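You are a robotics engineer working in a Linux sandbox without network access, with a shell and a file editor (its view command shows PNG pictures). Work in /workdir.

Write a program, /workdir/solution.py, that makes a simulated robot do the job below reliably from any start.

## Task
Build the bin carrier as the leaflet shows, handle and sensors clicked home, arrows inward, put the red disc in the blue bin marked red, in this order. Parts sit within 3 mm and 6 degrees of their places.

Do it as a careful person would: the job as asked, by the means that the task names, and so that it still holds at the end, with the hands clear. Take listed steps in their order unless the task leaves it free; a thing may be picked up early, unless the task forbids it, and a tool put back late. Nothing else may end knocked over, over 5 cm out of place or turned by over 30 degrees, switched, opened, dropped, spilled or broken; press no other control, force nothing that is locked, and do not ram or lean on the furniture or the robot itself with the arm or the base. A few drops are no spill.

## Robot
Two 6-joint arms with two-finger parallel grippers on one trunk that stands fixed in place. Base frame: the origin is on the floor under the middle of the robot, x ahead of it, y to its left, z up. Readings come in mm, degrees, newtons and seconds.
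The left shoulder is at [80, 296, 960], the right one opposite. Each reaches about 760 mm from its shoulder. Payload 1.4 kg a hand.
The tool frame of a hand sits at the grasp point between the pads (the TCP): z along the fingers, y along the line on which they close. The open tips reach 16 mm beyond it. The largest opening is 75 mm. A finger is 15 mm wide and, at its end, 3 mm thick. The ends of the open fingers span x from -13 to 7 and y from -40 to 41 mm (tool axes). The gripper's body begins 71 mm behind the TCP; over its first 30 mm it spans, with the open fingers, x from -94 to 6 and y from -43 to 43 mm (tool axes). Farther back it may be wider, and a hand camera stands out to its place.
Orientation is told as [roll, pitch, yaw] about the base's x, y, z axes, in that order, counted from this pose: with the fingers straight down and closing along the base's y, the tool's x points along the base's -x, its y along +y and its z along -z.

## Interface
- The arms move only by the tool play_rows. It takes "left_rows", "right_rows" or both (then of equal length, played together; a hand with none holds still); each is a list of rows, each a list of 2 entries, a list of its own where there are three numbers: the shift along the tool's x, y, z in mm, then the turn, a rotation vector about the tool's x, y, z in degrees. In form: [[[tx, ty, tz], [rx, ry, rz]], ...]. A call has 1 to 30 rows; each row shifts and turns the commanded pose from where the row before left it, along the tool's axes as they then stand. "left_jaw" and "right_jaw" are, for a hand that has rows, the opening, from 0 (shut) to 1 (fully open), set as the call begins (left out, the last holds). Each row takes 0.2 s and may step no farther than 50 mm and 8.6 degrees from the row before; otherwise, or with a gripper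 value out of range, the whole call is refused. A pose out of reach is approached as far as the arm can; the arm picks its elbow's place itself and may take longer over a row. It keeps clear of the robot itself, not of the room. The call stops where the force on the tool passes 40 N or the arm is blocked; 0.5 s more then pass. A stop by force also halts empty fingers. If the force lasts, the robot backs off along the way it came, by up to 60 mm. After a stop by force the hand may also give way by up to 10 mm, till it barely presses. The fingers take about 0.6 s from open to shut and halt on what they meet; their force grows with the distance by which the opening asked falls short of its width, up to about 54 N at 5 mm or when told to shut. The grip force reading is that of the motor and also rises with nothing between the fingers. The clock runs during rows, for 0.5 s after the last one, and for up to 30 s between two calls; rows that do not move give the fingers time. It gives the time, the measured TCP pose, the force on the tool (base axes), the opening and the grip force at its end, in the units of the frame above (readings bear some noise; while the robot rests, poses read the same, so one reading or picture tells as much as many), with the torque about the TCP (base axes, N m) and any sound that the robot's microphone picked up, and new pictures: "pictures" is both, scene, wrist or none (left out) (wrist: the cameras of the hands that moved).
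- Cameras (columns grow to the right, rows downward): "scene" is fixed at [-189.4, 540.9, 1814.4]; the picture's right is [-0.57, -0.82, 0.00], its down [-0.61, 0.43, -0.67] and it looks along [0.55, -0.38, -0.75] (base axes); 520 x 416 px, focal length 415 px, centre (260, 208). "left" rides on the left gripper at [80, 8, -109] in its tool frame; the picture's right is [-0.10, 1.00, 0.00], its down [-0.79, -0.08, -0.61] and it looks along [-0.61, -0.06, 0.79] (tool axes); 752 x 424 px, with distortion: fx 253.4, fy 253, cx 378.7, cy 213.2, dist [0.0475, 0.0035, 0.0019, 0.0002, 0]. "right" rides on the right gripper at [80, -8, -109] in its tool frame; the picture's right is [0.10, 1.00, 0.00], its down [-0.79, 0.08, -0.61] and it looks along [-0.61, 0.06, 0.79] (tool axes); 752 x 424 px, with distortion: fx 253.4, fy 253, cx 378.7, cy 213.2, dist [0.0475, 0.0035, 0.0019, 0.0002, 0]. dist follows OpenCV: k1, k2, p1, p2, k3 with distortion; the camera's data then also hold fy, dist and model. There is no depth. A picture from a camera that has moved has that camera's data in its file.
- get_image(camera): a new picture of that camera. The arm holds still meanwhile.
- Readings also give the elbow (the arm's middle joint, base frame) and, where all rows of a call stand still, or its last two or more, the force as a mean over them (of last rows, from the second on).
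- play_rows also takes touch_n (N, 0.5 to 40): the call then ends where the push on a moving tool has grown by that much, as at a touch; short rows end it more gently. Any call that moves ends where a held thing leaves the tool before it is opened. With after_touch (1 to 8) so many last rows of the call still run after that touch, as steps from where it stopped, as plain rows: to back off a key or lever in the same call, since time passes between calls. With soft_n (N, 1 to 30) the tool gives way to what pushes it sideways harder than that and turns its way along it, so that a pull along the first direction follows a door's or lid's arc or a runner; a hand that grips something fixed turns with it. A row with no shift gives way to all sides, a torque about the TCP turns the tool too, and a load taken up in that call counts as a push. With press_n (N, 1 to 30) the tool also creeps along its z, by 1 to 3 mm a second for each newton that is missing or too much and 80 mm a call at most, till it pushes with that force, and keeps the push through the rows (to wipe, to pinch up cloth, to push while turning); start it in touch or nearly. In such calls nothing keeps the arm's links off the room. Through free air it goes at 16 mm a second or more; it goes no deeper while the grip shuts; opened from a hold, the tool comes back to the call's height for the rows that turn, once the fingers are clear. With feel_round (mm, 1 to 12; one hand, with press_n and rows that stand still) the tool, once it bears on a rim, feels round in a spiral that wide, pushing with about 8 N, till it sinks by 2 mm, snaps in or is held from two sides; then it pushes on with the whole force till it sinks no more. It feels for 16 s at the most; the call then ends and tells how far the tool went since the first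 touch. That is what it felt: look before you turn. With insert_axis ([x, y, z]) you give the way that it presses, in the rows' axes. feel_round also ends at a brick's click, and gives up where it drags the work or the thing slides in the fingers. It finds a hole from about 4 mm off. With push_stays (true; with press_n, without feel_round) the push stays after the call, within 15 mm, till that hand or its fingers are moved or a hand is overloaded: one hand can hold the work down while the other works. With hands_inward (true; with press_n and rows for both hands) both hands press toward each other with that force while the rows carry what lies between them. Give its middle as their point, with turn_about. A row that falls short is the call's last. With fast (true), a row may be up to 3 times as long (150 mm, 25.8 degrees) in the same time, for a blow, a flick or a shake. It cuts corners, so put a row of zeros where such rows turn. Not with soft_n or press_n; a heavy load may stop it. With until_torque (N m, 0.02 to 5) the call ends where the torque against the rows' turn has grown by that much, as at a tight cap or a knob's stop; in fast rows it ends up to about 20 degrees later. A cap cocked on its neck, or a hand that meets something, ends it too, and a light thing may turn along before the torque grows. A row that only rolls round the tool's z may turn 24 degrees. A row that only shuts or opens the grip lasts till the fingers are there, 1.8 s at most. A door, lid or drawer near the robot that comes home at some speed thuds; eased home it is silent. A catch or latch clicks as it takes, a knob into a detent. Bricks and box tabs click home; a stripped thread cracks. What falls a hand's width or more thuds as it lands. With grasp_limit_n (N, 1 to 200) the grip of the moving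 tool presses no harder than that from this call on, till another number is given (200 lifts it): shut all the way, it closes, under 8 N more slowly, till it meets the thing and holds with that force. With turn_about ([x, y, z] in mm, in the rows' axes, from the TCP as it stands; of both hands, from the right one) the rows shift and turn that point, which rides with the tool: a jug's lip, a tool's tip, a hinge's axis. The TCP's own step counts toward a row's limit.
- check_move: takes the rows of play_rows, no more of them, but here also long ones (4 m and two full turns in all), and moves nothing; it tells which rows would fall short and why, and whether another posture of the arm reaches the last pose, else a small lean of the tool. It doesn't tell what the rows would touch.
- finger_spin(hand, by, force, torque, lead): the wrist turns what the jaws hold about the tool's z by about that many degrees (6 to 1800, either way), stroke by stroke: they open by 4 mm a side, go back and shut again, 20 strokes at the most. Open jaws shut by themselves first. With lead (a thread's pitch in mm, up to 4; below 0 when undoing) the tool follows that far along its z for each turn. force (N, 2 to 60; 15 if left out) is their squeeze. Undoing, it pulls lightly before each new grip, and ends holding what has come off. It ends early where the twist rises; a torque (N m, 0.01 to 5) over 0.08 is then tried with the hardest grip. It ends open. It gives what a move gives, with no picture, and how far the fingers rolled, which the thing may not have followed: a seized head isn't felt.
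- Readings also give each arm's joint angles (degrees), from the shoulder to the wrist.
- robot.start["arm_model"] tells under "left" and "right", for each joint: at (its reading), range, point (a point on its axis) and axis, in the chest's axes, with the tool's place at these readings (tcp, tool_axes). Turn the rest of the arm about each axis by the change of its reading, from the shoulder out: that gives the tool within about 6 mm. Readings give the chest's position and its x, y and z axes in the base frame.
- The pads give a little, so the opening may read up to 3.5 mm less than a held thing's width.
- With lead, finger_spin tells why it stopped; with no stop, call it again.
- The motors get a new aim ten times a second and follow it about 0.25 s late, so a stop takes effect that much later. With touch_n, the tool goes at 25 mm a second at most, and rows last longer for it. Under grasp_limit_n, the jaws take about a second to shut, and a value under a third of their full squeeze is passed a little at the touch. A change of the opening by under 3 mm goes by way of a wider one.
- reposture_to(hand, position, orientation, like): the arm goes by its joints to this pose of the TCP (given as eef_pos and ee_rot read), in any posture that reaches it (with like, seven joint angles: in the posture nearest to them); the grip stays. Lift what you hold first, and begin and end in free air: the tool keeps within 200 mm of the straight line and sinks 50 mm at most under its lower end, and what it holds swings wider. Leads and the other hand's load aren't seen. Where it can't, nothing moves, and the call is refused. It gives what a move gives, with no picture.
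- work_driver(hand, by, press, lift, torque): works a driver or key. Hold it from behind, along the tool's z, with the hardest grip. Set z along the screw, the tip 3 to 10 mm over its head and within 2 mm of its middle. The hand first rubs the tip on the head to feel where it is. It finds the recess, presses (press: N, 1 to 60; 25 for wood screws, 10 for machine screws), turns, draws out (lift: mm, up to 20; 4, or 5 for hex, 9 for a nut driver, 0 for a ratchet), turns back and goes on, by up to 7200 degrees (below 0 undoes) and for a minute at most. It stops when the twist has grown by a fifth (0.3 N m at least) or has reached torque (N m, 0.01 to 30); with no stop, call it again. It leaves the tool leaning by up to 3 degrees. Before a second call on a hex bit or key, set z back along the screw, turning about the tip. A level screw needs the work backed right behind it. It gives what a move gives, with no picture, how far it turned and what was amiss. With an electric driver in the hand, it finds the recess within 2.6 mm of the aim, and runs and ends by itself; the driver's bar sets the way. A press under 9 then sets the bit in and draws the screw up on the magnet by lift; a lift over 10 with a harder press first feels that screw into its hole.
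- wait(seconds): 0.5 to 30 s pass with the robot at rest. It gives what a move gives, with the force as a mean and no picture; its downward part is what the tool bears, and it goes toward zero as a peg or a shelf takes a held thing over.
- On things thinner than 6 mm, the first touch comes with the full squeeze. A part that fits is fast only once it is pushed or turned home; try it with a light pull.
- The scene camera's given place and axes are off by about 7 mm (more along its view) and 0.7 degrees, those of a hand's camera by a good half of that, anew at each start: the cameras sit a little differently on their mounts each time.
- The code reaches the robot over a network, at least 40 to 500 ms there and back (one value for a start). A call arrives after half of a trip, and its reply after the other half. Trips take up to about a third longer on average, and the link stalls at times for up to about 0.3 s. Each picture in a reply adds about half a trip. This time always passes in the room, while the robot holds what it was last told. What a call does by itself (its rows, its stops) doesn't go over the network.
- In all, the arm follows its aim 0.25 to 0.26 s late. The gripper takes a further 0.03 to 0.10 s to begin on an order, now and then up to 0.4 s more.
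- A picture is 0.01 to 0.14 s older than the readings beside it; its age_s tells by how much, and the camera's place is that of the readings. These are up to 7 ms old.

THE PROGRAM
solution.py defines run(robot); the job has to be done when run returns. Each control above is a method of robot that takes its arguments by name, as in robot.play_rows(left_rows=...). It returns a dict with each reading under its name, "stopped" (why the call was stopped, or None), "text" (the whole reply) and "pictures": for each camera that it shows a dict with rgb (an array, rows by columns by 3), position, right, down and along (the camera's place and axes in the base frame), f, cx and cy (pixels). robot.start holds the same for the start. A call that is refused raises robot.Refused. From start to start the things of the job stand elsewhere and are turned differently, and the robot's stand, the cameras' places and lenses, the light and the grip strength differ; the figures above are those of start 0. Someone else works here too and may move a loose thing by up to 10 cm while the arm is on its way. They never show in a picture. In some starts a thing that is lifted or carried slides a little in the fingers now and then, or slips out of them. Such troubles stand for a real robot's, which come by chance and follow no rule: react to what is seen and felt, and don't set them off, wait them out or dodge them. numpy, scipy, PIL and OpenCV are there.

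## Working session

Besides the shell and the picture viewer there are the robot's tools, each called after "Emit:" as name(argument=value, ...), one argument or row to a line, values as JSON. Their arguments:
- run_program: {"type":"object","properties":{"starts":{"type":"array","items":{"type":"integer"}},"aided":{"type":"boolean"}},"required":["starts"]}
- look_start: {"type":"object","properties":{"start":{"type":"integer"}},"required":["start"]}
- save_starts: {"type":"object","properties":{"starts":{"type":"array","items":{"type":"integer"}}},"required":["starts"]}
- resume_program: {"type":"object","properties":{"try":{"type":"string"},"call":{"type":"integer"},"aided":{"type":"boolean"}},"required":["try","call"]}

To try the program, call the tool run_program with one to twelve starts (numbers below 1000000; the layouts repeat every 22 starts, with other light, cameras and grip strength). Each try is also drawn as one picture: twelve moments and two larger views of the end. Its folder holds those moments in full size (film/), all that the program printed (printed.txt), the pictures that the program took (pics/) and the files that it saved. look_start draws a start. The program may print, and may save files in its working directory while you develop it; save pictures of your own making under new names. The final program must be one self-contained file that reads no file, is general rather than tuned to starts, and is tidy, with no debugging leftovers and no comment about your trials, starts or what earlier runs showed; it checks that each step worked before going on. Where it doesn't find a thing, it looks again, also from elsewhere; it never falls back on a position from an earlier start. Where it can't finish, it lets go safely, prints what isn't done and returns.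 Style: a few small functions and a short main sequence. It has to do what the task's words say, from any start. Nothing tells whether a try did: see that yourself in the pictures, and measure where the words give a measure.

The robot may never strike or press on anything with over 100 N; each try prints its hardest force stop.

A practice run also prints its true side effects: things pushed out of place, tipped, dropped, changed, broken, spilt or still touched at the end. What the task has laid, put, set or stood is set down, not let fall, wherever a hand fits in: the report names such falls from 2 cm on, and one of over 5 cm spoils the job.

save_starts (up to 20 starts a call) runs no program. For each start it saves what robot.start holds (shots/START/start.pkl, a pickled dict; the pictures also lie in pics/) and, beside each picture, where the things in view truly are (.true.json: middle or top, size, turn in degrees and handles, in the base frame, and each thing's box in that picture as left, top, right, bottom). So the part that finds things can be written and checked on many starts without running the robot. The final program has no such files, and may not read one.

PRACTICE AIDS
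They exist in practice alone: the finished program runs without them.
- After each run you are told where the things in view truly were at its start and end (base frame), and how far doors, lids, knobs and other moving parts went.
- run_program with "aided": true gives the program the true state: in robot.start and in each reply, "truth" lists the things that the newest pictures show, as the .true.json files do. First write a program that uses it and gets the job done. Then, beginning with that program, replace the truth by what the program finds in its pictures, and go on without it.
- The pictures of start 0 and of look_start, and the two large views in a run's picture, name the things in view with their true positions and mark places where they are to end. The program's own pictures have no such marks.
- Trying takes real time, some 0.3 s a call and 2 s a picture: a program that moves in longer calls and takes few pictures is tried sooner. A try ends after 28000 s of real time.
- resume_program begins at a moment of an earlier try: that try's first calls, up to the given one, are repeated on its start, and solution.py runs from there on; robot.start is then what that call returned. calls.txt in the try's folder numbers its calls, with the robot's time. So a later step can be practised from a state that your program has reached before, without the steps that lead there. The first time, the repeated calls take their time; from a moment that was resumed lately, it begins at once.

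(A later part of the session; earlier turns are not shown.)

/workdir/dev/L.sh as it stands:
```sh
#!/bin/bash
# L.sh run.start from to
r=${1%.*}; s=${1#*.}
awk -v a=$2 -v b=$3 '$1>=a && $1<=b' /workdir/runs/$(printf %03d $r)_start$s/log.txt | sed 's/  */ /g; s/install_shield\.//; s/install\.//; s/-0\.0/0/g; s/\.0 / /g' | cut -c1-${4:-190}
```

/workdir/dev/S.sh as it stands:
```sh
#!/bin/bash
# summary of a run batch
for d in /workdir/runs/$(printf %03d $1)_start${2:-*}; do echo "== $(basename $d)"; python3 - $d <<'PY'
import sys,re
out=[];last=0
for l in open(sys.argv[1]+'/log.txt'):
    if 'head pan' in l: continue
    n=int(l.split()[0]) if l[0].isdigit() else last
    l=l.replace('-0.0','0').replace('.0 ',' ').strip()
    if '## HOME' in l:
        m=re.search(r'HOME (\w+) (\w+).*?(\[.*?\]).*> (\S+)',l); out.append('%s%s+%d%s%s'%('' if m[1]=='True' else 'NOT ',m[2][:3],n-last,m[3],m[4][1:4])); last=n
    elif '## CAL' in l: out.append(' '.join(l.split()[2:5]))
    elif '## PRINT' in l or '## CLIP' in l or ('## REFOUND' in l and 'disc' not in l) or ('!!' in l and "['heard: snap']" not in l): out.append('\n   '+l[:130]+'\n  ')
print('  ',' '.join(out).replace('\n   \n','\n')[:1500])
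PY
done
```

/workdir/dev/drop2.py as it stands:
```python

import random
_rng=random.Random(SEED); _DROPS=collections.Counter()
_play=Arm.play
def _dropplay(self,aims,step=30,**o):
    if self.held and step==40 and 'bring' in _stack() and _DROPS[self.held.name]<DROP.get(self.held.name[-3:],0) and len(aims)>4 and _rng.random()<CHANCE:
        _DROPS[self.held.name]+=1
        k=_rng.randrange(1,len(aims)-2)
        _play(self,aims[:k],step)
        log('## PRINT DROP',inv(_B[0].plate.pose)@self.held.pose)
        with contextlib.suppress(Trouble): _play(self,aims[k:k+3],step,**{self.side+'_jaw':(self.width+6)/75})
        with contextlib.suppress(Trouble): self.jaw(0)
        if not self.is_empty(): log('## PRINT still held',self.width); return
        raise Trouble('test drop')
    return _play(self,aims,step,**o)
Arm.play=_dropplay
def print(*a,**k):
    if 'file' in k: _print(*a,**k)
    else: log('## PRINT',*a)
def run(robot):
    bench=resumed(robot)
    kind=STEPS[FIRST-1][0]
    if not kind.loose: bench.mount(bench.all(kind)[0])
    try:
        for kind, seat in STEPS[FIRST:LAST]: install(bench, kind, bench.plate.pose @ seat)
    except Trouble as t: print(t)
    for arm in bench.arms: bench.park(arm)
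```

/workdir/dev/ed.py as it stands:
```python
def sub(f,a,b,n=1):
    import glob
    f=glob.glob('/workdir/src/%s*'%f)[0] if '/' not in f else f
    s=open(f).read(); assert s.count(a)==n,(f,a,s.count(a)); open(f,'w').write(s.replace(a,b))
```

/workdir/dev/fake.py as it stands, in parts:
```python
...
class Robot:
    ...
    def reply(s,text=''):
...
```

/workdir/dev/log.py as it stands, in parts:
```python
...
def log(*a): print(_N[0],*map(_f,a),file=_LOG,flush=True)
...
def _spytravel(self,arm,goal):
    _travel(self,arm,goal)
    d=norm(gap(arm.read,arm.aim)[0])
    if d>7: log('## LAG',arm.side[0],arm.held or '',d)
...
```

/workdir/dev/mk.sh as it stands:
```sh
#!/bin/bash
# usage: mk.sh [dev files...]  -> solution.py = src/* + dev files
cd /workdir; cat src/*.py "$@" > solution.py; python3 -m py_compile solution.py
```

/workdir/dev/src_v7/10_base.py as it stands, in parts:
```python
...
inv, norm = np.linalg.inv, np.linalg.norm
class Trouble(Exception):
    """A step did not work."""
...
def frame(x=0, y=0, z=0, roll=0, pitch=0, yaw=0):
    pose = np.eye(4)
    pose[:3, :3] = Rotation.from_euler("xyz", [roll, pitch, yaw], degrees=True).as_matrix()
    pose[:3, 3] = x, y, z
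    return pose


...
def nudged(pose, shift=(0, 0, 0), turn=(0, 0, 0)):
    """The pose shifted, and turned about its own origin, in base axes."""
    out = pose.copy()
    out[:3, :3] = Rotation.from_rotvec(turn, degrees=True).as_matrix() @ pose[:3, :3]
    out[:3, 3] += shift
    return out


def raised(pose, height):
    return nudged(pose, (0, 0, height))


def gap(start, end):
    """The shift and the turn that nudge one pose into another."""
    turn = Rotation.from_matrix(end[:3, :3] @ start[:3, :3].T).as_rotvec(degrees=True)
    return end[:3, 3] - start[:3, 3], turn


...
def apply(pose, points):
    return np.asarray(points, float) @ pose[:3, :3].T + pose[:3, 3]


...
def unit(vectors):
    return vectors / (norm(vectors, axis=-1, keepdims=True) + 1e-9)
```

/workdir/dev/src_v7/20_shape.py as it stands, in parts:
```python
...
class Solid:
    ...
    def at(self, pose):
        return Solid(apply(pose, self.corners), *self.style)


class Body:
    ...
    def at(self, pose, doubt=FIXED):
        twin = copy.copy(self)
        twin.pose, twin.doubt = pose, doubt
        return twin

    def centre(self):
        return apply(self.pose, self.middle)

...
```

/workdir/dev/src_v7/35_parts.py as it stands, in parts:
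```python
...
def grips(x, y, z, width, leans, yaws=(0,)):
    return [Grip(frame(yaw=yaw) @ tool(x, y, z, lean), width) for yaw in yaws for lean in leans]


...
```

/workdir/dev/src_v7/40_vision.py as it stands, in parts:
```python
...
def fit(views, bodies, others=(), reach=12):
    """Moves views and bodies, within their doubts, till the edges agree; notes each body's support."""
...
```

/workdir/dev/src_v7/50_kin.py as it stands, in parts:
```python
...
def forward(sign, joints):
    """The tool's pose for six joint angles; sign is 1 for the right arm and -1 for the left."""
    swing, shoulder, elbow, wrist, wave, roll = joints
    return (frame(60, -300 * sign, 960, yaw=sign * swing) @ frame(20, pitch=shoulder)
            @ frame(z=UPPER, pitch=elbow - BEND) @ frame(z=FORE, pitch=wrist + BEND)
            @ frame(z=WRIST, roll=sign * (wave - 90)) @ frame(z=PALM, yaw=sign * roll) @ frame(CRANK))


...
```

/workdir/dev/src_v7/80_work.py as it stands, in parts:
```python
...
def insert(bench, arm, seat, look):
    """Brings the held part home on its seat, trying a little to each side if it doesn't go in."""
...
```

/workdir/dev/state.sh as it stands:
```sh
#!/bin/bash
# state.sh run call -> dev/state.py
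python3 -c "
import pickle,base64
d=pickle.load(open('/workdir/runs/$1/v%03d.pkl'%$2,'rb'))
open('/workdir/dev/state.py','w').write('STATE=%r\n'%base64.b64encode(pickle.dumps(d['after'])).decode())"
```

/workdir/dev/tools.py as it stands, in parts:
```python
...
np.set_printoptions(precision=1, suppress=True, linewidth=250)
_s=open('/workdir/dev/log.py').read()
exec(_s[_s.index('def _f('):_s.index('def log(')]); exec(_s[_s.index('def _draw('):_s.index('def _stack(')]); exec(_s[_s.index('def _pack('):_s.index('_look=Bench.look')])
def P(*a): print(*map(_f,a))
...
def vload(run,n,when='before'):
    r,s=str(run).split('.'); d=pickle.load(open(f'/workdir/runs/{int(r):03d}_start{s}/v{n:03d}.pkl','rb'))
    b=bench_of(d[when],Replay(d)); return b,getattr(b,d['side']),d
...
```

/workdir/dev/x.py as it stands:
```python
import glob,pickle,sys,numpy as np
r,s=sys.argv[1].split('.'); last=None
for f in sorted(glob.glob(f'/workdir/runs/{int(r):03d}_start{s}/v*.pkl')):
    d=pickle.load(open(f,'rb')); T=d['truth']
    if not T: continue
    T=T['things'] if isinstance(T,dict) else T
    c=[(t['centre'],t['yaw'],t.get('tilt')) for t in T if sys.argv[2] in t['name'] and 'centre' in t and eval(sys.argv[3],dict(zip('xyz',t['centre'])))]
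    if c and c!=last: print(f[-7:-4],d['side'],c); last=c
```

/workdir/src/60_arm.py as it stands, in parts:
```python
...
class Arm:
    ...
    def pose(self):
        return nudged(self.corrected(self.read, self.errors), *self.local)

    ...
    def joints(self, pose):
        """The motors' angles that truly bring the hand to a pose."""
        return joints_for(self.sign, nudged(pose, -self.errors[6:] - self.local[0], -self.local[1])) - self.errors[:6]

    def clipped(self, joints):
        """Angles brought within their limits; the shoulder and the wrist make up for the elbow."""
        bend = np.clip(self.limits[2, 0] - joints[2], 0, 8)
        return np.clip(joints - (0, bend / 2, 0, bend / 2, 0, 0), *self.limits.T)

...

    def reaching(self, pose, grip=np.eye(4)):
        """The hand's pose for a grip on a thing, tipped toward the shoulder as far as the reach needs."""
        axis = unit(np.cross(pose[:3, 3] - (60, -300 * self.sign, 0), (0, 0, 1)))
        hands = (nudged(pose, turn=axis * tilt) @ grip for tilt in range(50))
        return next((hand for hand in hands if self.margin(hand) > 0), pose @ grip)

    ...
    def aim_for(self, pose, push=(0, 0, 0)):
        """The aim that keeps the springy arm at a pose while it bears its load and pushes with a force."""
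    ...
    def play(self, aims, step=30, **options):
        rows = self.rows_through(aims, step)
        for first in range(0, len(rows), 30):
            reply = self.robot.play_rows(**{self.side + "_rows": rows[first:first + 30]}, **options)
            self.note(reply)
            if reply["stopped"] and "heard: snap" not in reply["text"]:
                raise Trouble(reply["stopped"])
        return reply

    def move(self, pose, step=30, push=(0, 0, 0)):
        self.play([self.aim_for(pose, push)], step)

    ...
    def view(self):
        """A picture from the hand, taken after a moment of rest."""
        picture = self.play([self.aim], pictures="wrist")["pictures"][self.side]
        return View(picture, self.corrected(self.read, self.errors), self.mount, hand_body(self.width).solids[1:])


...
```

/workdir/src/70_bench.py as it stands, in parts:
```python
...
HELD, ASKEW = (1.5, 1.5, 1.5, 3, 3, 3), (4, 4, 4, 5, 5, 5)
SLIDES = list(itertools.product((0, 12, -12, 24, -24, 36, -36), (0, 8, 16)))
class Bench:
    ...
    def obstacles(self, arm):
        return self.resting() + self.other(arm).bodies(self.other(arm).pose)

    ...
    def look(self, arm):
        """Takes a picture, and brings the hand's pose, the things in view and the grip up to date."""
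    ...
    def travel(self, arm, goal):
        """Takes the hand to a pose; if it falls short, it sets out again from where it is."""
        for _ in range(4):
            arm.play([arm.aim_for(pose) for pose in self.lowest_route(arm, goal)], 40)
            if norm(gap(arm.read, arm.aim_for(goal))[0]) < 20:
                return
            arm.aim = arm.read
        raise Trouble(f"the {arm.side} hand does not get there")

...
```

```bash
cd /workdir && python3 - <<'EOF'
import sys; sys.path.insert(0,'dev')
from ed import sub
sub('60','''                raise Trouble(reply["stopped"])
        return reply
''','''                raise Trouble(reply["stopped"])
            if self.aim is self.read:
                break
        return reply
''')
sub('60','''    def reaching(self''','''    def has_reached(self, pose):
        """Whether the hand has come about as near to a pose as its joints allow."""
        return norm(gap(self.read, forward(self.sign, self.clipped(self.joints(pose))))[0]) < 18

    def reaching(self''')
sub('70','''            if norm(gap(arm.read, arm.aim_for(goal))[0]) < 20:''','''            if arm.has_reached(goal):''')
sub('dev/log.py','''d=norm(gap(arm.read,arm.aim)[0])''','''d=norm(gap(arm.read,forward(arm.sign,arm.clipped(arm.joints(goal))))[0])''')
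EOF
dev/L.sh 26.81 356 380 230 | head -40; python3 dev/x.py 26.81 'carrier bin' 'y<380' | head -20 | cut -c1-250; cat dev/v.py | head -20
```

```text
356 look r local [-4.1 2.7 0.1 -0.3 -0.1 -0.1] pl:0.95/1244 ha:0.87/108 G:0.69/176 W:0.26/19 sh:0.72/106
356 ## HOME True handle [-0.3 0.1 -0.2] <-90.7 0.1 -0.2 0 0 0.3> 0.87/108
356 ## PLAN t=589 cpu=52 3 left green bin [<-10 47.5 70 0 -30 0.0> 10] <440.8 274.8 857.1 0 0 2.1> <403.8 -141.6 862.1 -0.1 0 -0.5>
357 carry.park.travel r <270.7 -329.6 1000.1 -0.8 -9.8 0.0> w 27 F [0.9 -0.2 0.6]
358 pick.approach.jaw l <267.6 331.9 1000 0.3 -9.8 0.3> w 25.7 F [0.2 0.8 -0.1]
359 pick.approach.travel l <425 324.9 967.4 0.2 -29.8 2.3> w 25.7 F [0.1 0.1 -0.1]
360 look l local [-2 1.8 -0.1 -0.4 0.3 -0.3] pl:0.89/139 R:0.66/52 G:0.80/227 W:0.96/185 sh:0.66/56
361 pinch.settle.move l <426.4 325.4 958.2 0.3 -30 2.3> w 25.7 F [0.6 0.3 2.1]
362 pinch.settle.move l <427.1 324.1 957.7 0.2 -30.1 2.2> w 25.7 F [-0.6 -0.2 2.4]
363 pinch.settle.move l <426.3 324.4 928.9 0.2 -30.1 2.2> w 25.7 F [-1.5 -0.3 1.8]
364 pinch.settle.move l <426.7 324.2 925.9 0.1 -29.9 2.2> w 25.7 F [-0.6 0.1 0.1]
365 pinch.settle.move l <426.7 324 925.6 0.1 -29.8 2.2> w 25.7 F [-0.6 -0.3 -0.7]
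366 pinch.settle.move l <429 323.8 926.4 0.1 -29.9 2.2> w 25.7 F [-0.8 0.6 -0.9]
367 pick.pinch.jaw l <429.2 323.6 926.5 0 -30 2.2> w 9.3 F [-1.5 0.7 0.8]
368 look l local [-2.5 1.3 0.2 -0.4 0.3 -0.3] pl:0.80/46 R:0.54/24 G:0.77/227 W:0.74/185 sh:0.66/25
369 carry.pick.move l <426.6 324.5 949.7 0.1 -29.8 2.3> w 9.3 F [-2.3 -1.1 -3.1] off [34.4 419.4 17.5 0.1 0.3 2.6]
370 look l local [-2.2 0.1 -0.3 -0.3 0.2 -0.5] pl:0.71/60 R:0.63/43 G:0.77/227 W:0.93/182 sh:0.82/49 off [34.5 417.9 16.9 0.1 0.2 2.4] grip <-10.3 47.1 69.9 0.1 -30.1 0.3>
371 insert.bring.travel l <373.4 298.7 996.1 0 -30.4 0.1> w 10.2 F [1.1 0.8 -0.1] off [-20 393.1 64.1 0 -0.3 0.3]
372 insert.bring.travel l <374.4 183.9 1005.3 3.9 -32.5 -0.4> w 9.9 F [1.2 2 2.6] off [-15.2 282.7 71.1 3.3 -2.4 1.8]
373 insert.bring.travel l <368.8 44.3 999.4 1.7 -30.9 -0.9> w 8.7 F [0.9 -1.9 1.7] off [-24.1 140.3 66.4 1.4 -0.8 0.1]
374 insert.bring.travel l <370.5 -92.5 998.8 -0.7 -30.5 0.5> w 8.7 F [-1.4 2.3 -1.9] off [-22.7 1 67.4 -0.6 -0.4 0.3]
375 look l local [-2.5 2.1 -1.7 0.4 0.4 -0.3] pl:0.46/311 G:0.09/38 sh:0.51/78 off [-23.1 4 65.5 0.1 -0.2 0.4] grip <-10.3 47.1 69.9 0.1 -30.1 0.3>
376 insert.settle.move l <387.7 -88.7 993.8 -1.9 -31.8 0.2> w 8.7 F [-1.3 0.3 9.6] off [-4.9 3.5 63.5 -1.7 -1.7 -0.7]
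377 insert.settle.move l <395.6 -93.8 991.5 -1.8 -33.2 0.5> w 9 F [-1.7 -2.5 16.2] off [5 -1.5 61.4 -1.5 -3.1 -0.3]
378 look l local [-2.5 2.1 -1.7 0.4 0.4 -0.3] pl:0.46/217 G:0.11/36 sh:0.48/68 off [5 -1.4 61 -1.5 -3 -0.3] grip <-10.3 47.1 69.9 0.1 -30.1 0.3>
379 insert.engage.dab l <395.3 -92.1 992.1 -3.8 -34.4 1.5> w 8.7 F [-2.7 0.4 13.5] off [6.3 -1.6 63.8 -3.2 -4.3 -0.3]
379 ## CLIP insert.engage.dab l green bin -8.7 [53.8 62.7 13.1 89.5 113.3 51.0] [-3.4 4.6 -1.1 0.6 0.4 0]
380 insert.engage.dab l <399.6 -96.5 991.7 -1.1 -32.9 0.7> w 8.7 F [-2.3 0.4 9.8] off [9.2 -3.3 61 -0.9 -2.8 0.3]
380 ## CLIP insert.engage.dab l green bin -10.3 [53.7 62.7 11.5 92.5 112.3 51.0] [-6.8 9.1 -2.9 1 0.7 0]
380 ## CLIP insert.engage.dab l green bin -8.5 [53.7 63.5 13.3 89.8 112.3 51.0] [-2.7 3.6 -0.6 0.4 0.3 0]
023 right [([437.0, 275.0, 895.0], -87.0, 0)]
194 left [([436.0, 275.0, 895.0], -88.0, 0)]
370 left [([434.0, 275.0, 918.0], -88.0, 0)]
375 left [([381.0, -66.0, 930.0], -80.0, 79)]
378 left [([404.0, -66.0, 928.0], -90.0, 84)]
390 left [([408.0, -67.0, 928.0], -90.0, 86)]
402 left [([409.0, -68.0, 928.0], -89.0, 88)]
414 left [([410.0, -67.0, 928.0], -93.0, 90)]
426 left [([410.0, -67.0, 928.0], -91.0, 90)]
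438 left [([411.0, -66.0, 928.0], 89.0, 90)]
450 left [([410.0, -65.0, 928.0], 90.0, 90)]
462 left [([411.0, -64.0, 928.0], 92.0, 90)]
474 left [([411.0, -64.0, 928.0], 95.0, 90)]
486 left [([410.0, -63.0, 928.0], 90.0, 90)]
498 left [([411.0, -64.0, 928.0], 90.0, 91)]
510 left [([411.0, -63.0, 928.0], 94.0, 90)]
526 left [([478.0, 307.0, 907.0], -84.0, 88)]
import sys,cv2,numpy as np,glob
# v.py run:n[:x,y,w,h,scale] ...
ims=[]
for a in sys.argv[1:]:
    p=a.split(':'); r,s=p[0].split('.'); f=f'/workdir/runs/{int(r):03d}_start{s}/'
    if p[1].endswith('r'):
        import pickle; im=pickle.load(open(f+'v%03d.pkl'%int(p[1][:-1]),'rb'))['pic']['rgb'][::-1,::-1,::-1]; im=(255*(im/255)**.7).astype(np.uint8)
    else: im=cv2.imread(f+'v%03d.jpg'%int(p[1]))
    if len(p)>2:
        x,y,w,h,sc=map(float,p[2].split(',')); im=cv2.resize(im[int(y):int(y+h),int(x):int(x+w)],None,fx=sc,fy=sc,interpolation=cv2.INTER_CUBIC)
    ims.append(im)
H=max(i.shape[0] for i in ims);W=max(i.shape[1] for i in ims); cols=max(1,min(len(ims),1560//W))
ims=[cv2.copyMakeBorder(i,0,H-i.shape[0],0,W-i.shape[1],0) for i in ims]
while len(ims)%cols: ims.append(ims[0]*0)
cv2.imwrite('/workdir/pics/a.png',np.vstack([np.hstack(ims[i:i+cols]) for i in range(0,len(ims),cols)]))
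```

```bash
cd /workdir && python3 dev/v.py 26.81:370r 26.81:375r
```

```text
(no output)
```

View /workdir/pics/a.png

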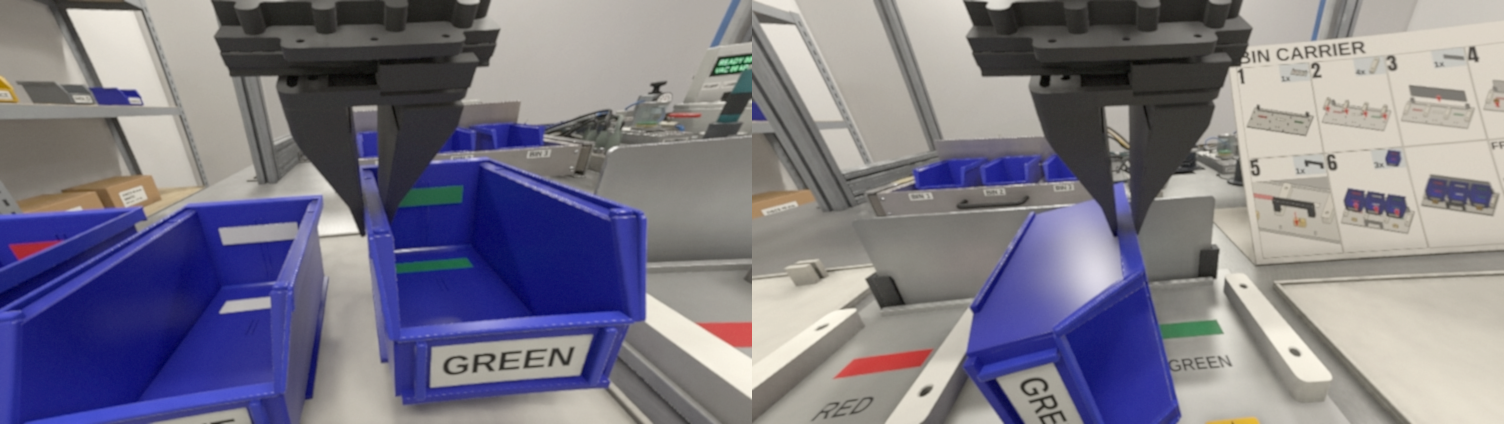

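```bash
cd /workdir && python3 - <<'EOF'
import sys; sys.path.insert(0,'dev')
from ed import sub
sub('35','grips=grips(-10, 47.5, 70, 10, (20, 30, 10)) + grips(-10, -47.5, 70, 10, (20, 30, 10)),','grips=grips(-10, 47.5, 58, 8, (20, 30, 10)) + grips(-10, -47.5, 58, 8, (20, 30, 10)),')
EOF
dev/state.sh 026_start81 356; echo "SEED=1;DROP={};FIRST=9;LAST=13;CHANCE=.5" >> dev/state.py; dev/mk.sh dev/log.py dev/state.py dev/drop2.py
```

```text
(no output)
```

Emit:
resume_program(
  try="026_start81",
  call=356,
  aided=true,
)

```text
start 81: the program ran to its end; ended at 937 s after 192 calls; force stops 1, the hardest at 40 N; side effects: none; picture: runs/029_start81/film.png
truly, at the start (base frame, mm): carrier plate middle [461.0, -19.0, 876.0], turned -86.0 degrees; bin guide middle [390.0, -289.0, 866.0], turned -92.0 degrees; bin guide middle [388.0, -341.0, 866.0], turned -92.0 degrees; bin guide middle [387.0, -393.0, 866.0], turned -92.0 degrees; bin guide middle [386.0, -445.0, 866.0], turned -92.0 degrees; splash shield middle [549.0, 417.0, 906.0], turned -87.0 degrees; carrier bin middle [425.0, 549.0, 895.0], turned -87.0 degrees; carrier bin middle [431.0, 412.0, 895.0], turned -87.0 degrees; carrier bin middle [437.0, 275.0, 895.0], turned -87.0 degrees; bin sensor middle [338.0, -501.0, 865.0], turned -92.0 degrees; bin sensor middle [384.0, -502.0, 865.0], turned -92.0 degrees; bin sensor middle [430.0, -503.0, 865.0], turned -92.0 degrees; pull handle middle [381.0, -622.0, 876.0], turned -2.0 degrees; red disc middle [382.0, -566.0, 890.0], turned 88.0 degrees; blue bin marked red top [432.0, 549.0, 859.0], turned -87.0 degrees; guide parts tray middle [385.0, -454.0, 869.0], turned -92.0 degrees
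truly, at the end (base frame, mm): carrier plate middle [391.0, -18.0, 876.0], turned -90.0 degrees; bin guide middle [401.0, 168.0, 872.0], turned -90.0 degrees; bin guide middle [401.0, 44.0, 872.0], turned -90.0 degrees; bin guide middle [401.0, -80.0, 872.0], turned -90.0 degrees; bin guide middle [400.0, -204.0, 872.0], turned -90.0 degrees; splash shield middle [479.0, -18.0, 912.0], turned 90.0 degrees; carrier bin middle [403.0, 106.0, 901.0], turned -90.0 degrees; carrier bin middle [402.0, -17.0, 901.0], turned -90.0 degrees; carrier bin middle [402.0, -141.0, 901.0], turned -90.0 degrees; bin sensor middle [324.0, 106.0, 871.0], turned -89.0 degrees; bin sensor middle [324.0, -18.0, 871.0], turned -89.0 degrees; bin sensor middle [323.0, -142.0, 871.0], turned -90.0 degrees; pull handle middle [300.0, -18.0, 882.0], turned 90.0 degrees; red disc middle [400.0, 107.0, 867.0], turned 171.0 degrees; blue bin marked red top [410.0, 106.0, 865.0], turned -90.0 degrees; guide parts tray middle [385.0, -454.0, 869.0], turned -92.0 degrees
```

```bash
cd /workdir && dev/S.sh 29 | cut -c1-400 | head -20; dev/L.sh 29.81 359 410 200 | head -56
```

```text
== 029_start81
   gre+457[0.4 0.9 0.6].77 whi+33[0 1.4 0.5].73 red+32[0.7 0.3 0.4].85 dis+25[-4.8 -2.7 -4.9].99
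359 pick.approach.travel l <426.6 325.8 956.9 0.5 -30 2.1> w 23.6 F [4 1.5 3.0]
360 look l local [-2.4 1.5 0.1 -0.4 0.1 -0.2] pl:0.87/97 R:0.63/48 G:0.80/235 W:0.95/181 sh:0.71/57
361 pinch.settle.move l <425.8 325.6 946 0.4 -30.1 2.2> w 23.6 F [0.4 0.4 1.6]
362 pinch.settle.move l <426.3 323.6 942.6 -0.1 -29.6 2.0> w 23.6 F [-2.1 -1.1 -0.2]
363 pinch.settle.move l <428.5 323.2 944.6 0.3 -30 1.8> w 23.6 F [1.6 0.4 0.2]
364 pinch.settle.move l <425.9 325.2 916.4 0.3 -30.1 1.9> w 23.6 F [1.3 -0.6 0.5]
365 pinch.settle.move l <426.2 324.5 913.4 0.3 -29.8 1.8> w 23.6 F [-1.3 0.2 -0.2]
366 pinch.settle.move l <428 322.9 914.3 0 -29.9 2.4> w 23.6 F [-2.9 -0.4 -1.2]
367 pick.pinch.jaw l <429.1 322.9 914.8 -0.2 -30 2.4> w 8.4 F [-1.3 -0.4 1.0]
368 look l local [-2.4 1 0.2 -0.5 0.3 -0.2] pl:0.00/34 R:0.52/21 G:0.79/222 W:0.83/206 sh:0.37/14
369 carry.pick.move l <426.5 323.7 937.4 -0.2 -29.3 2.6> w 8.4 F [-0.5 0 -4.4] off [34.2 419.2 17.2 0.2 0.5 2.4]
370 look l local [-2 0.3 -0.3 -0.3 0.5 -0.5] pl:0.74/52 R:0.61/34 G:0.78/225 W:0.75/188 sh:0.48/42 off [33.9 419.9 16 1.7 0.8 2.3] grip <-10.2 46.7 57.3 -2 -29.8 1.4>
371 insert.bring.travel l <372.5 299.8 983.3 -1.7 -30.2 1.3> w 9.9 F [0.9 -0.4 0.7] off [-20.6 395 63.7 0.3 -0.4 0.6]
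372 insert.bring.travel l <368.9 169.1 983.4 -2.2 -29.9 1.1> w 9.9 F [-0.5 0.8 -1.1] off [-24.9 263.7 64.1 -0.1 -0.1 0.1]
373 insert.bring.travel l <369.5 37.2 983.6 -2.6 -29.7 1.2> w 9.9 F [-0.5 0.2 -0.9] off [-24.5 131.6 64.5 -0.4 0 0.1]
374 insert.bring.travel l <369 -92.9 985.4 -2.9 -29.5 1.5> w 9.9 F [-0.9 2.3 -2.7] off [-25.1 1.2 66.6 -0.7 0.2 0.2]
375 look l local [-2.7 3 -2.2 0.4 0.2 -0.3] pl:0.71/489 G:0.13/49 sh:0.70/110 off [-25.4 4.6 64.1 0 0 0.4] grip <-10.2 46.7 57.3 -2 -29.8 1.4>
376 insert.settle.move l <393.9 -96.1 954.3 -3.6 -30.4 2.1> w 9.9 F [-5 6.1 -2.0] off [0.9 -2.5 36.1 -1.3 -0.7 0.4]
377 insert.settle.move l <395 -96.5 953.6 -3.2 -30.5 1.6> w 9.9 F [4.2 -6 3.5] off [1.8 -2.7 35.1 -0.9 -0.7 0.1]
378 look l local [-4.5 1.3 -2 0.3 0.2 -0.5] pl:0.76/439 G:0.22/73 sh:0.82/108 off [0.1 -3.3 33.6 -0.8 -0.7 -0.1] grip <-10.2 46.7 57.3 -2 -29.8 1.4>
379 insert.engage.dab l <395.4 -96.4 949.9 -4.4 -31.2 2.2> w 9.6 F [-5 5.8 1.3] off [3 -3.6 32.4 -2 -1.5 0.1]
380 insert.engage.dab l <395.8 -97.5 950.1 -3.2 -30.5 1.7> w 9.6 F [-2.4 3.8 1.6] off [2.7 -3.7 31.6 -1 -0.8 0.2]
381 insert.engage.dab l <396 -97.1 950.3 -2.5 -30.3 1.2> w 9.6 F [0.1 -3 5.7] off [2.6 -2.7 31.3 -0.4 -0.5 0.1]
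382 insert.engage.dab l <395.5 -96.1 950.7 -2.5 -30.3 1.2> w 9.6 F [0.7 -0.7 2.6] off [2.1 -1.7 31.7 -0.4 -0.5 0.1]
383 insert.engage.dab l <395.5 -95.6 951.1 -2.4 -30 1.1> w 9.6 F [1.4 -2.4 4.4] off [1.7 -1.1 32 -0.3 -0.2 0.0]
384 insert.engage.dab l <394.7 -94.1 951 -2.2 -30 1.0> w 9.6 F [-0.6 1.1 1.9] off [0.9 0.5 31.7 -0.1 -0.2 0.0]
385 insert.engage.move l <394.8 -94.5 950.6 -2.1 -29.9 1.0> w 9.6 F [-0.3 -1.3 5.3] off [1 0.2 31.2 0 -0.1 0.1]
386 insert.settle.move l <395.2 -94.4 951.4 -3 -30.5 1.6> w 9.6 F [-2.7 3.2 -0.5] off [2.1 -0.4 32.7 -0.8 -0.8 0.2]
387 insert.settle.move l <395.1 -94.6 950.9 -2.8 -30.2 1.5> w 9.6 F [-5.6 7 -2.3] off [1.7 -0.4 32 -0.6 -0.4 0.2]
388 look l local [-4.5 2.1 -1.7 0.2 0.1 -0.6] pl:0.76/438 G:0.25/100 sh:0.70/106 off [1.6 -0.3 32.6 -0.7 -0.6 0.2] grip <-10.2 46.7 57.3 -2 -29.8 1.4>
389 insert.engage.dab l <394.5 -94.3 950.5 -3.9 -30.9 2.0> w 9.6 F [0.5 -0.5 5.6] off [1.8 -1.1 32.6 -1.6 -1.2 0.1]
390 insert.engage.dab l <396 -95.5 950.5 -2.7 -30.5 1.3> w 9.6 F [1.1 -3.1 6.1] off [2.8 -1.3 31.7 -0.5 -0.8 0.1]
391 insert.engage.dab l <395.7 -96.4 950.7 -2.3 -30.5 1.1> w 9.6 F [1.4 -2.5 5.9] off [2.5 -1.8 31.6 -0.2 -0.7 0.1]
392 insert.engage.dab l <395.9 -96.8 950.6 -2.2 -30.3 0.9> w 9.6 F [0.5 -1.2 4.4] off [2.4 -2.1 31.3 -0.1 -0.5 -0.1]
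393 insert.engage.dab l <395.4 -96.4 950.6 -2.5 -30.3 1.4> w 9.6 F [1.7 -3.6 4.8] off [2.2 -1.9 31.6 -0.4 -0.5 0.3]
394 insert.engage.dab l <395.4 -96 950.5 -2.6 -30.3 1.4> w 9.6 F [0.4 -2.6 5.1] off [2.1 -1.6 31.5 -0.5 -0.5 0.2]
395 insert.engage.dab l <395.6 -96.1 950.7 -2.1 -30 1.2> w 9.6 F [-0.5 -0.8 2.3] off [2.1 -1.3 31.4 0 -0.2 0.3]
396 insert.engage.dab l <393.7 -94.9 950.5 -2.2 -30.1 1.0> w 9.6 F [-5.7 7.4 -0.4] off [0.1 -0.2 31.2 -0.1 -0.3 0.0]
397 insert.engage.move l <394.2 -94.4 950.2 -2.2 -29.9 1.0> w 9.6 F [-1 2 4.2] off [0.4 0.3 30.9 -0.1 -0.1 0]
398 insert.settle.move l <395 -94.8 951.1 -2.8 -30.4 1.4> w 9.6 F [-3.4 4.5 -1.3] off [1.8 -0.6 32.3 -0.6 -0.7 0.1]
399 insert.settle.move l <394.9 -95.1 951.6 -2.9 -30.4 1.4> w 9.6 F [5 -7.5 4.9] off [1.6 -1 32.9 -0.7 -0.7 0.1]
400 look l local [-4.5 2 -1.8 0.2 0.1 -0.6] pl:0.74/434 G:0.30/107 sh:0.66/103 off [1.8 -0.7 32.2 -0.7 -0.5 0.1] grip <-10.2 46.7 57.3 -2 -29.8 1.4>
401 insert.engage.dab l <394.9 -94.6 950.6 -4.2 -31.2 2.0> w 9.6 F [1.4 -1.7 5.7] off [2.3 -1.6 32.9 -1.8 -1.5 0.0]
402 insert.engage.dab l <396.1 -95.5 950.1 -2.8 -30.4 1.3> w 9.6 F [-0.6 0.4 3.0] off [2.7 -1.3 31.3 -0.6 -0.6 0.1]
403 insert.engage.dab l <395.9 -95.3 950.6 -2.9 -30.5 1.4> w 9.6 F [4.9 -7.2 6.1] off [2.7 -1.2 31.9 -0.7 -0.7 0.1]
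404 insert.engage.dab l <396 -95.1 950.4 -2.5 -30.3 1.2> w 9.6 F [1.2 -2.8 5.2] off [2.6 -0.7 31.3 -0.3 -0.5 0.1]
405 insert.engage.dab l <395.1 -95.4 949.7 -2.5 -30.3 1.0> w 9.6 F [-5.9 9.1 -0.1] off [1.5 -1 30.6 -0.3 -0.5 -0.1]
406 insert.engage.dab l <394.4 -93.5 950.3 -2.3 -30.2 0.9> w 9.6 F [-4.8 7 0.9] off [0.7 1.1 31.1 -0.2 -0.4 -0.1]
407 insert.engage.move l <394.9 -93.4 950 -2.1 -29.9 0.9> w 9.6 F [-3.1 2.7 3.0] off [1 1.4 30.7 0 -0.1 0.0]
408 insert.settle.move l <395.4 -93.9 951.5 -2.8 -30.5 1.5> w 9.6 F [4.1 -7.5 3.9] off [2.3 0.3 32.7 -0.6 -0.7 0.3]
409 insert.settle.move l <394.6 -94.5 950.9 -2.8 -30.5 1.3> w 9.6 F [-1.9 2.6 -0.1] off [1.3 -0.3 32.1 -0.6 -0.7 0.1]
410 look l local [-3.9 2.4 -1.9 0.2 0.1 -0.5] pl:0.74/434 G:0.29/124 sh:0.70/106 off [1.9 0 32.2 -0.6 -0.7 0.1] grip <-10.2 46.7 57.3 -2 -29.8 1.4>
```

```bash
cd /workdir && python3 dev/x.py 29.81 'carrier bin' 'y<380' | head -14 | cut -c1-250; dev/L.sh 29.81 410 460 200 | grep -v 'dab' | head -30; python3 dev/v.py 29.81:370r 29.81:375r 29.81:378 29.81:400; cat dev/tools.py | head -60
```

```text
360 left [([436.0, 275.0, 895.0], -88.0, 0)]
368 left [([437.0, 275.0, 896.0], -88.0, 1)]
370 left [([434.0, 276.0, 917.0], -88.0, 2)]
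375 left [([375.0, -126.0, 941.0], -90.0, 17)]
378 left [([401.0, -136.0, 912.0], -90.0, 14)]
388 left [([403.0, -135.0, 913.0], -90.0, 12)]
400 left [([403.0, -136.0, 913.0], -90.0, 11)]
410 left [([403.0, -136.0, 914.0], -90.0, 10)]
422 left [([402.0, -139.0, 914.0], -90.0, 10)]
432 left [([403.0, -137.0, 915.0], -90.0, 9)]
441 left [([403.0, -138.0, 915.0], -90.0, 8)]
448 left [([402.0, -141.0, 908.0], -90.0, 1)]
457 left [([402.0, -141.0, 901.0], -90.0, 0)]
472 left [([372.0, -12.0, 963.0], -90.0, 1), ([402.0, -141.0, 901.0], -90.0, 0)]
410 look l local [-3.9 2.4 -1.9 0.2 0.1 -0.5] pl:0.74/434 G:0.29/124 sh:0.70/106 off [1.9 0 32.2 -0.6 -0.7 0.1] grip <-10.2 46.7 57.3 -2 -29.8 1.4>
419 insert.engage.move l <394.5 -97.2 948.8 -2.4 -29.9 1.2> w 9.6 F [-4.8 6.7 1.9] off [0.6 -2.7 29.7 -0.3 -0.1 0.1]
420 insert.settle.move l <394.8 -95.9 951.1 -3.2 -30.5 1.6> w 9.6 F [4.6 -7.6 3.0] off [1.5 -2.1 32.6 -1 -0.7 0.1]
421 insert.settle.move l <394.7 -96.1 950.4 -2.9 -30.4 1.5> w 9.6 F [-1 2.7 -0.7] off [1.4 -2 31.8 -0.7 -0.6 0.1]
422 look l local [-4.6 1.8 -2.1 0.2 0.1 -0.6] pl:0.73/440 G:0.22/94 sh:0.70/108 off [0.5 -2.7 31.7 -0.8 -0.6 0.0] grip <-10.2 46.7 57.3 -2 -29.8 1.4>
429 insert.engage.move l <396.2 -95 949.6 -2 -29.9 0.8> w 9.3 F [-0.3 -2.5 7.3] off [2.3 -0.2 30.2 0.1 -0.1 -0.1]
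430 insert.settle.move l <395.7 -94.6 950.7 -2.9 -30.4 1.3> w 9.3 F [-1.8 3.1 -0.2] off [2.3 -0.5 32 -0.7 -0.6 0]
431 insert.settle.move l <395 -95 950.6 -3 -30.5 1.4> w 9.3 F [1.6 -2.4 2.7] off [1.8 -1 32 -0.8 -0.7 0.0]
432 look l local [-4.2 2.2 -1.9 0.2 0.1 -0.6] pl:0.74/435 G:0.29/135 sh:0.66/106 off [2 -0.5 32 -0.8 -0.7 0.0] grip <-10.2 46.7 57.3 -2 -29.8 1.4>
439 insert.engage.move l <394 -94.7 949 -2 -29.9 1.0> w 9.3 F [-5.1 7.2 2.5] off [0.3 0.1 29.5 0.1 -0.1 0.1]
440 insert.settle.move l <394.7 -94.7 950.2 -2.7 -30.6 1.4> w 9.3 F [-2.6 4.7 -0.9] off [1.7 -0.4 31.4 -0.5 -0.9 0.2]
441 look l local [-4.8 1.7 -1.9 0.2 0.1 -0.7] pl:0.75/454 G:0.77/229 sh:0.77/108 off [1.9 9.2 15.2 7.5 -0.6 0.3] grip <-10.6 46.6 67.7 -11.2 -29.5 5.8>
445 insert.engage.move l <392.5 -92.5 937.3 -10.6 -28.3 4.7> w 9.3 F [0.4 -1.2 -0.2] off [-2.8 2.8 6.9 0.5 1.2 -0.4]
446 lower.settle.move l <394 -92.9 932.8 -11.2 -29.1 5.5> w 9.3 F [4.7 -6.9 0.2] off [0.1 2 3 0 0.3 0.2]
447 lower.settle.move l <392.7 -94.3 937.1 -11.3 -29.2 5.4> w 9.3 F [4.7 -6.3 1.2] off [-1.2 0.4 7.4 -0.1 0.2 0.0]
448 look l local [-3.1 3.2 -2.5 0.3 0.2 -0.5] pl:0.96/508 G:0.74/188 sh:0.65/102 off [0.2 0.8 6.9 -1 0.6 0.2] grip <-10.7 46.7 67.7 -9.9 -29.7 5.3>
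453 carry.release.move l <395.4 -92.9 930.1 -9.8 -30.1 5.0> w 9.3 F [-2.2 2.2 0.2]
454 carry.release.jaw l <393.7 -92.4 927.6 -9.6 -29.9 4.8> w 21.1 F [1.3 -1.6 0.5]
455 carry.release.move l <372.3 -84.3 958.2 -9.3 -29.4 4.5> w 21.1 F [-1 2.3 -1.2]
456 is_home.travel l <345.3 -137.7 976.2 -12.9 -18.1 3.4> w 21.1 F [-3.6 5.6 -1.5]
457 look l local [-2 3.4 -2.4 0.5 0.1 -0.2] pl:0.92/631 di:0.91/22 po:0.96/29 G:0.77/215 sh:0.64/97
457 ## HOME True green bin [0.4 0.9 0.6] <11 -123.1 0.6 0 0 0.5> 0.77/215
457 ## PLAN t=776 cpu=16 3 left white bin [<-10 47.5 58 0 -20 0.0> 8] <435.3 412.6 856.5 0 0 2.3> <404.9 -17.6 862 -0.1 0 -0.5>
458 pick.approach.jaw l <346.1 -137.8 972 -12.4 -18.2 3.4> w 24.2 F [0.1 -0.3 -0.6]
459 pick.approach.travel l <422.2 462.7 954.9 0.5 -19.6 2.4> w 24.2 F [3.5 1 1.6]
460 look l local [-1.1 -0.3 -0.6 -0.6 0 -0.3] pl:0.81/60 R:0.89/209 W:0.81/253
import glob,pickle,os,sys,json
for _f in sorted(glob.glob('/workdir/src/*.py')): exec(compile(open(_f).read(),_f,'exec'))
np.set_printoptions(precision=1, suppress=True, linewidth=250)
_s=open('/workdir/dev/log.py').read()
exec(_s[_s.index('def _f('):_s.index('def log(')]); exec(_s[_s.index('def _draw('):_s.index('def _stack(')]); exec(_s[_s.index('def _pack('):_s.index('_look=Bench.look')])
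def P(*a): print(*map(_f,a))
class Replay:
    def __init__(s,d): s.d=d
Arm.play=lambda a,*_,**k:{'pictures':{a.side:a.robot.d['pic']}}
def vload(run,n,when='before'):
    r,s=str(run).split('.'); d=pickle.load(open(f'/workdir/runs/{int(r):03d}_start{s}/v{n:03d}.pkl','rb'))
    b=bench_of(d[when],Replay(d)); return b,getattr(b,d['side']),d
def show(*ims,cols=2):
    ims=list(ims)
    while len(ims)%cols and len(ims)>1: ims.append(ims[0]*0)
    cv2.imwrite('/workdir/pics/a.png',np.vstack([np.hstack(ims[i:i+cols]) for i in range(0,len(ims),cols)]))
```

View /workdir/pics/a.png

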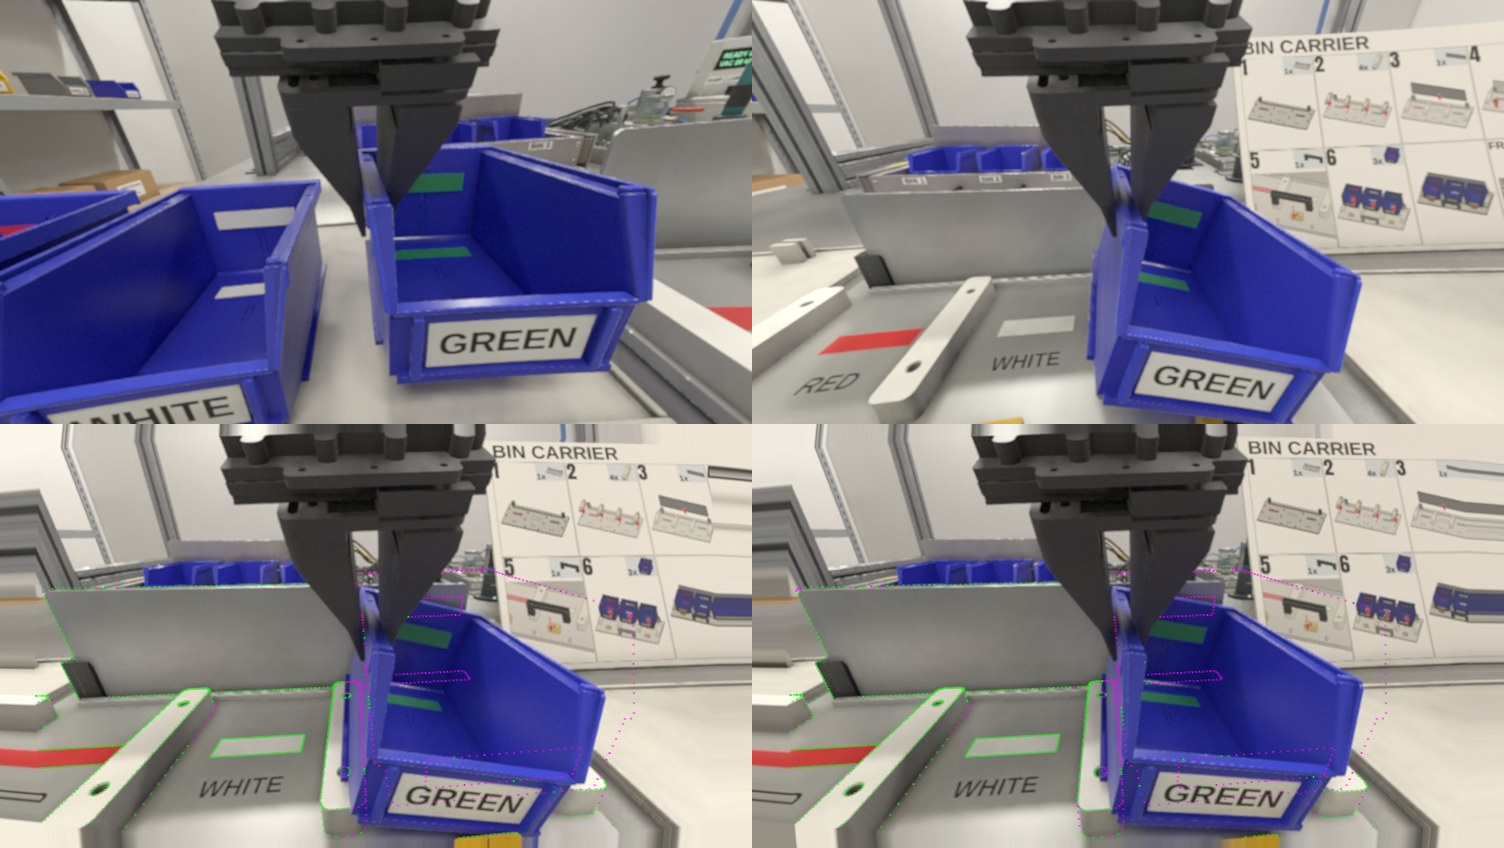

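```bash
cd /workdir && python3 - <<'EOF'
import sys; sys.path.insert(0,'dev')
from ed import sub
sub('35','grips=grips(-10, 47.5, 58, 8, (20, 30, 10)) + grips(-10, -47.5, 58, 8, (20, 30, 10)),','grips=grips(-10, 47, 52, 7, (20, 30, 10)) + grips(-10, -47, 52, 7, (20, 30, 10)),')
sub('35','hover=40, weight=1','opening=19, hover=58, weight=1')
sub('70','''        """How the held part sits in the fingers; it may have slid down and turned between the pads."""
        trials = []
        for turn, drop in SLIDES:
            trials.append(arm.held.at(raised(view.pose @ frame(pitch=turn) @ inv(arm.grip), -drop), HELD))
            fit([view], trials[-1:], self.obstacles(arm))
            if trials[0].support > 0.7:
                break
''','''        """How the held part sits in the fingers; it may have slid down, turned between the pads, and sagged aside."""
        trials, heavy_side = [], np.sign(apply(inv(arm.grip), arm.held.middle)[1])
        for sag, (turn, drop) in itertools.product((0, 12, 24) if arm.held.weight else [0], SLIDES):
            hand = view.pose @ frame(roll=sag * heavy_side, pitch=turn)
            trials.append(arm.held.at(raised(hand @ inv(arm.grip), -drop), HELD))
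            fit([view], trials[-1:], self.obstacles(arm))
            if trials[0].support > 0.7:
                break
''')
EOF
cat > /tmp/t.py <<'EOF'
exec(open('/workdir/dev/tools.py').read())
import time
for n in (370,375,378,388,400,410,422,432,441):
    b,arm,d=vload('29.81',n); t=time.time(); b.look(arm)
    P(n,arm.held.support*100,arm.held.seen,arm.grip,arm.held.pose,time.time()-t)
EOF
python3 /tmp/t.py
```

```text
370 77.5 225 <-10.2 46.7 57.3 -2.0 -29.8 1.4> <437.7 278.3 878.1 1.7 0.8 1.9> 0.3
375 74.5 218 <-10.3 46.2 67.5 -22.4 -29.1 11.1> <377.1 -113.7 904.9 17.6 1.2 0.4> 3.0
378 43.4 157 <-10.2 46.7 57.3 -2.0 -29.8 1.4> <404.0 -144.9 895.8 -0.8 -0.7 -0.5> 2.5
388 76.0 219 <-10.6 46.5 68.1 -16.5 -28.9 8.6> <405.8 -125.9 875.2 11.9 -0.3 -0.4> 2.4
400 77.4 222 <-10.6 46.6 68.0 -15.5 -28.9 8.1> <406.0 -127.5 875.4 11.1 -0.4 -0.5> 2.3
410 77.2 223 <-10.6 46.6 67.9 -14.5 -29.1 7.7> <406.1 -128.1 876.0 10.2 -0.5 -0.5> 2.3
422 76.8 224 <-10.7 46.6 67.9 -13.6 -29.1 7.2> <404.9 -131.9 876.0 9.3 -0.5 -0.5> 2.5
432 77.4 225 <-10.6 46.6 67.9 -12.8 -29.3 6.9> <406.2 -130.5 876.7 8.6 -0.5 -0.6> 2.4
441 77.2 230 <-10.6 46.6 67.7 -11.2 -29.5 5.8> <405.8 -132.4 877.4 7.4 -0.6 -0.2> 2.7
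```

```bash
cd /workdir && python3 - <<'EOF'
import sys; sys.path.insert(0,'dev')
from ed import sub
sub('70','''        trials, heavy_side = [], np.sign(apply(inv(arm.grip), arm.held.middle)[1])
''','''        trials, hinge = [], unit(np.cross((0, 0, 1), arm.held.centre() - view.pose[:3, 3]))
''')
sub('70','''            hand = view.pose @ frame(roll=sag * heavy_side, pitch=turn)
''','''            hand = nudged(view.pose, turn=sag * hinge) @ frame(pitch=turn)
''')
EOF
python3 /tmp/t.py; dev/mk.sh dev/log.py dev/state.py dev/drop2.py
```

```text
370 77.5 225 <-10.2 46.7 57.3 -2.0 -29.8 1.4> <437.7 278.3 878.1 1.7 0.8 1.9> 0.3
375 74.7 219 <-10.3 46.2 67.6 -22.4 -29.1 11.1> <377.2 -113.7 904.9 17.6 1.1 0.4> 2.7
378 75.2 216 <-10.6 46.4 68.1 -19.1 -29.0 9.9> <403.9 -125.8 875.0 14.1 -0.1 -0.5> 2.6
388 77.2 220 <-10.7 46.6 68.2 -16.5 -28.8 8.6> <405.9 -125.9 875.0 11.9 -0.5 -0.4> 2.6
400 76.7 223 <-10.5 46.5 67.7 -15.6 -29.1 8.2> <405.8 -127.4 875.7 11.1 -0.2 -0.5> 2.4
410 76.2 223 <-10.6 46.5 67.8 -14.5 -29.2 7.7> <406.0 -128.0 876.0 10.2 -0.4 -0.5> 2.4
422 75.7 224 <-10.6 46.6 67.8 -13.6 -29.2 7.2> <404.7 -131.8 876.1 9.3 -0.4 -0.5> 2.7
432 76.4 227 <-10.6 46.6 67.7 -12.9 -29.3 6.9> <406.1 -130.5 876.8 8.6 -0.4 -0.6> 2.7
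441 77.2 230 <-10.6 46.6 67.7 -11.2 -29.5 5.8> <405.8 -132.4 877.4 7.4 -0.6 -0.2> 2.4
```

Emit:
resume_program(
  try="026_start81",
  call=356,
  aided=true,
)

```text
start 81: the program ran to its end; ended at 866 s after 158 calls; force stops 0; side effects: none; picture: runs/030_start81/film.png
truly, at the start (base frame, mm): carrier plate middle [461.0, -19.0, 876.0], turned -86.0 degrees; bin guide middle [390.0, -289.0, 866.0], turned -92.0 degrees; bin guide middle [388.0, -341.0, 866.0], turned -92.0 degrees; bin guide middle [387.0, -393.0, 866.0], turned -92.0 degrees; bin guide middle [386.0, -445.0, 866.0], turned -92.0 degrees; splash shield middle [549.0, 417.0, 906.0], turned -87.0 degrees; carrier bin middle [425.0, 549.0, 895.0], turned -87.0 degrees; carrier bin middle [431.0, 412.0, 895.0], turned -87.0 degrees; carrier bin middle [437.0, 275.0, 895.0], turned -87.0 degrees; bin sensor middle [338.0, -501.0, 865.0], turned -92.0 degrees; bin sensor middle [384.0, -502.0, 865.0], turned -92.0 degrees; bin sensor middle [430.0, -503.0, 865.0], turned -92.0 degrees; pull handle middle [381.0, -622.0, 876.0], turned -2.0 degrees; red disc middle [382.0, -566.0, 890.0], turned 88.0 degrees; blue bin marked red top [432.0, 549.0, 859.0], turned -87.0 degrees; guide parts tray middle [385.0, -454.0, 869.0], turned -92.0 degrees
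truly, at the end (base frame, mm): carrier plate middle [391.0, -18.0, 876.0], turned -90.0 degrees; bin guide middle [401.0, 168.0, 872.0], turned -90.0 degrees; bin guide middle [401.0, 44.0, 872.0], turned -90.0 degrees; bin guide middle [401.0, -80.0, 872.0], turned -90.0 degrees; bin guide middle [400.0, -204.0, 872.0], turned -90.0 degrees; splash shield middle [479.0, -18.0, 912.0], turned 90.0 degrees; carrier bin middle [402.0, 106.0, 901.0], turned -90.0 degrees; carrier bin middle [402.0, -18.0, 901.0], turned -90.0 degrees; carrier bin middle [402.0, -142.0, 901.0], turned -89.0 degrees; bin sensor middle [324.0, 106.0, 871.0], turned -89.0 degrees; bin sensor middle [324.0, -18.0, 871.0], turned -89.0 degrees; bin sensor middle [323.0, -142.0, 871.0], turned -90.0 degrees; pull handle middle [300.0, -18.0, 882.0], turned 90.0 degrees; red disc middle [401.0, 106.0, 867.0], turned 172.0 degrees; blue bin marked red top [409.0, 106.0, 865.0], turned -90.0 degrees; guide parts tray middle [385.0, -454.0, 869.0], turned -92.0 degrees
truly, parts that move: second cupboard door turns from 0 (shut) to 110 (open) degrees: 0 at the start, 0 to 0 on the way, 0 at the end
```

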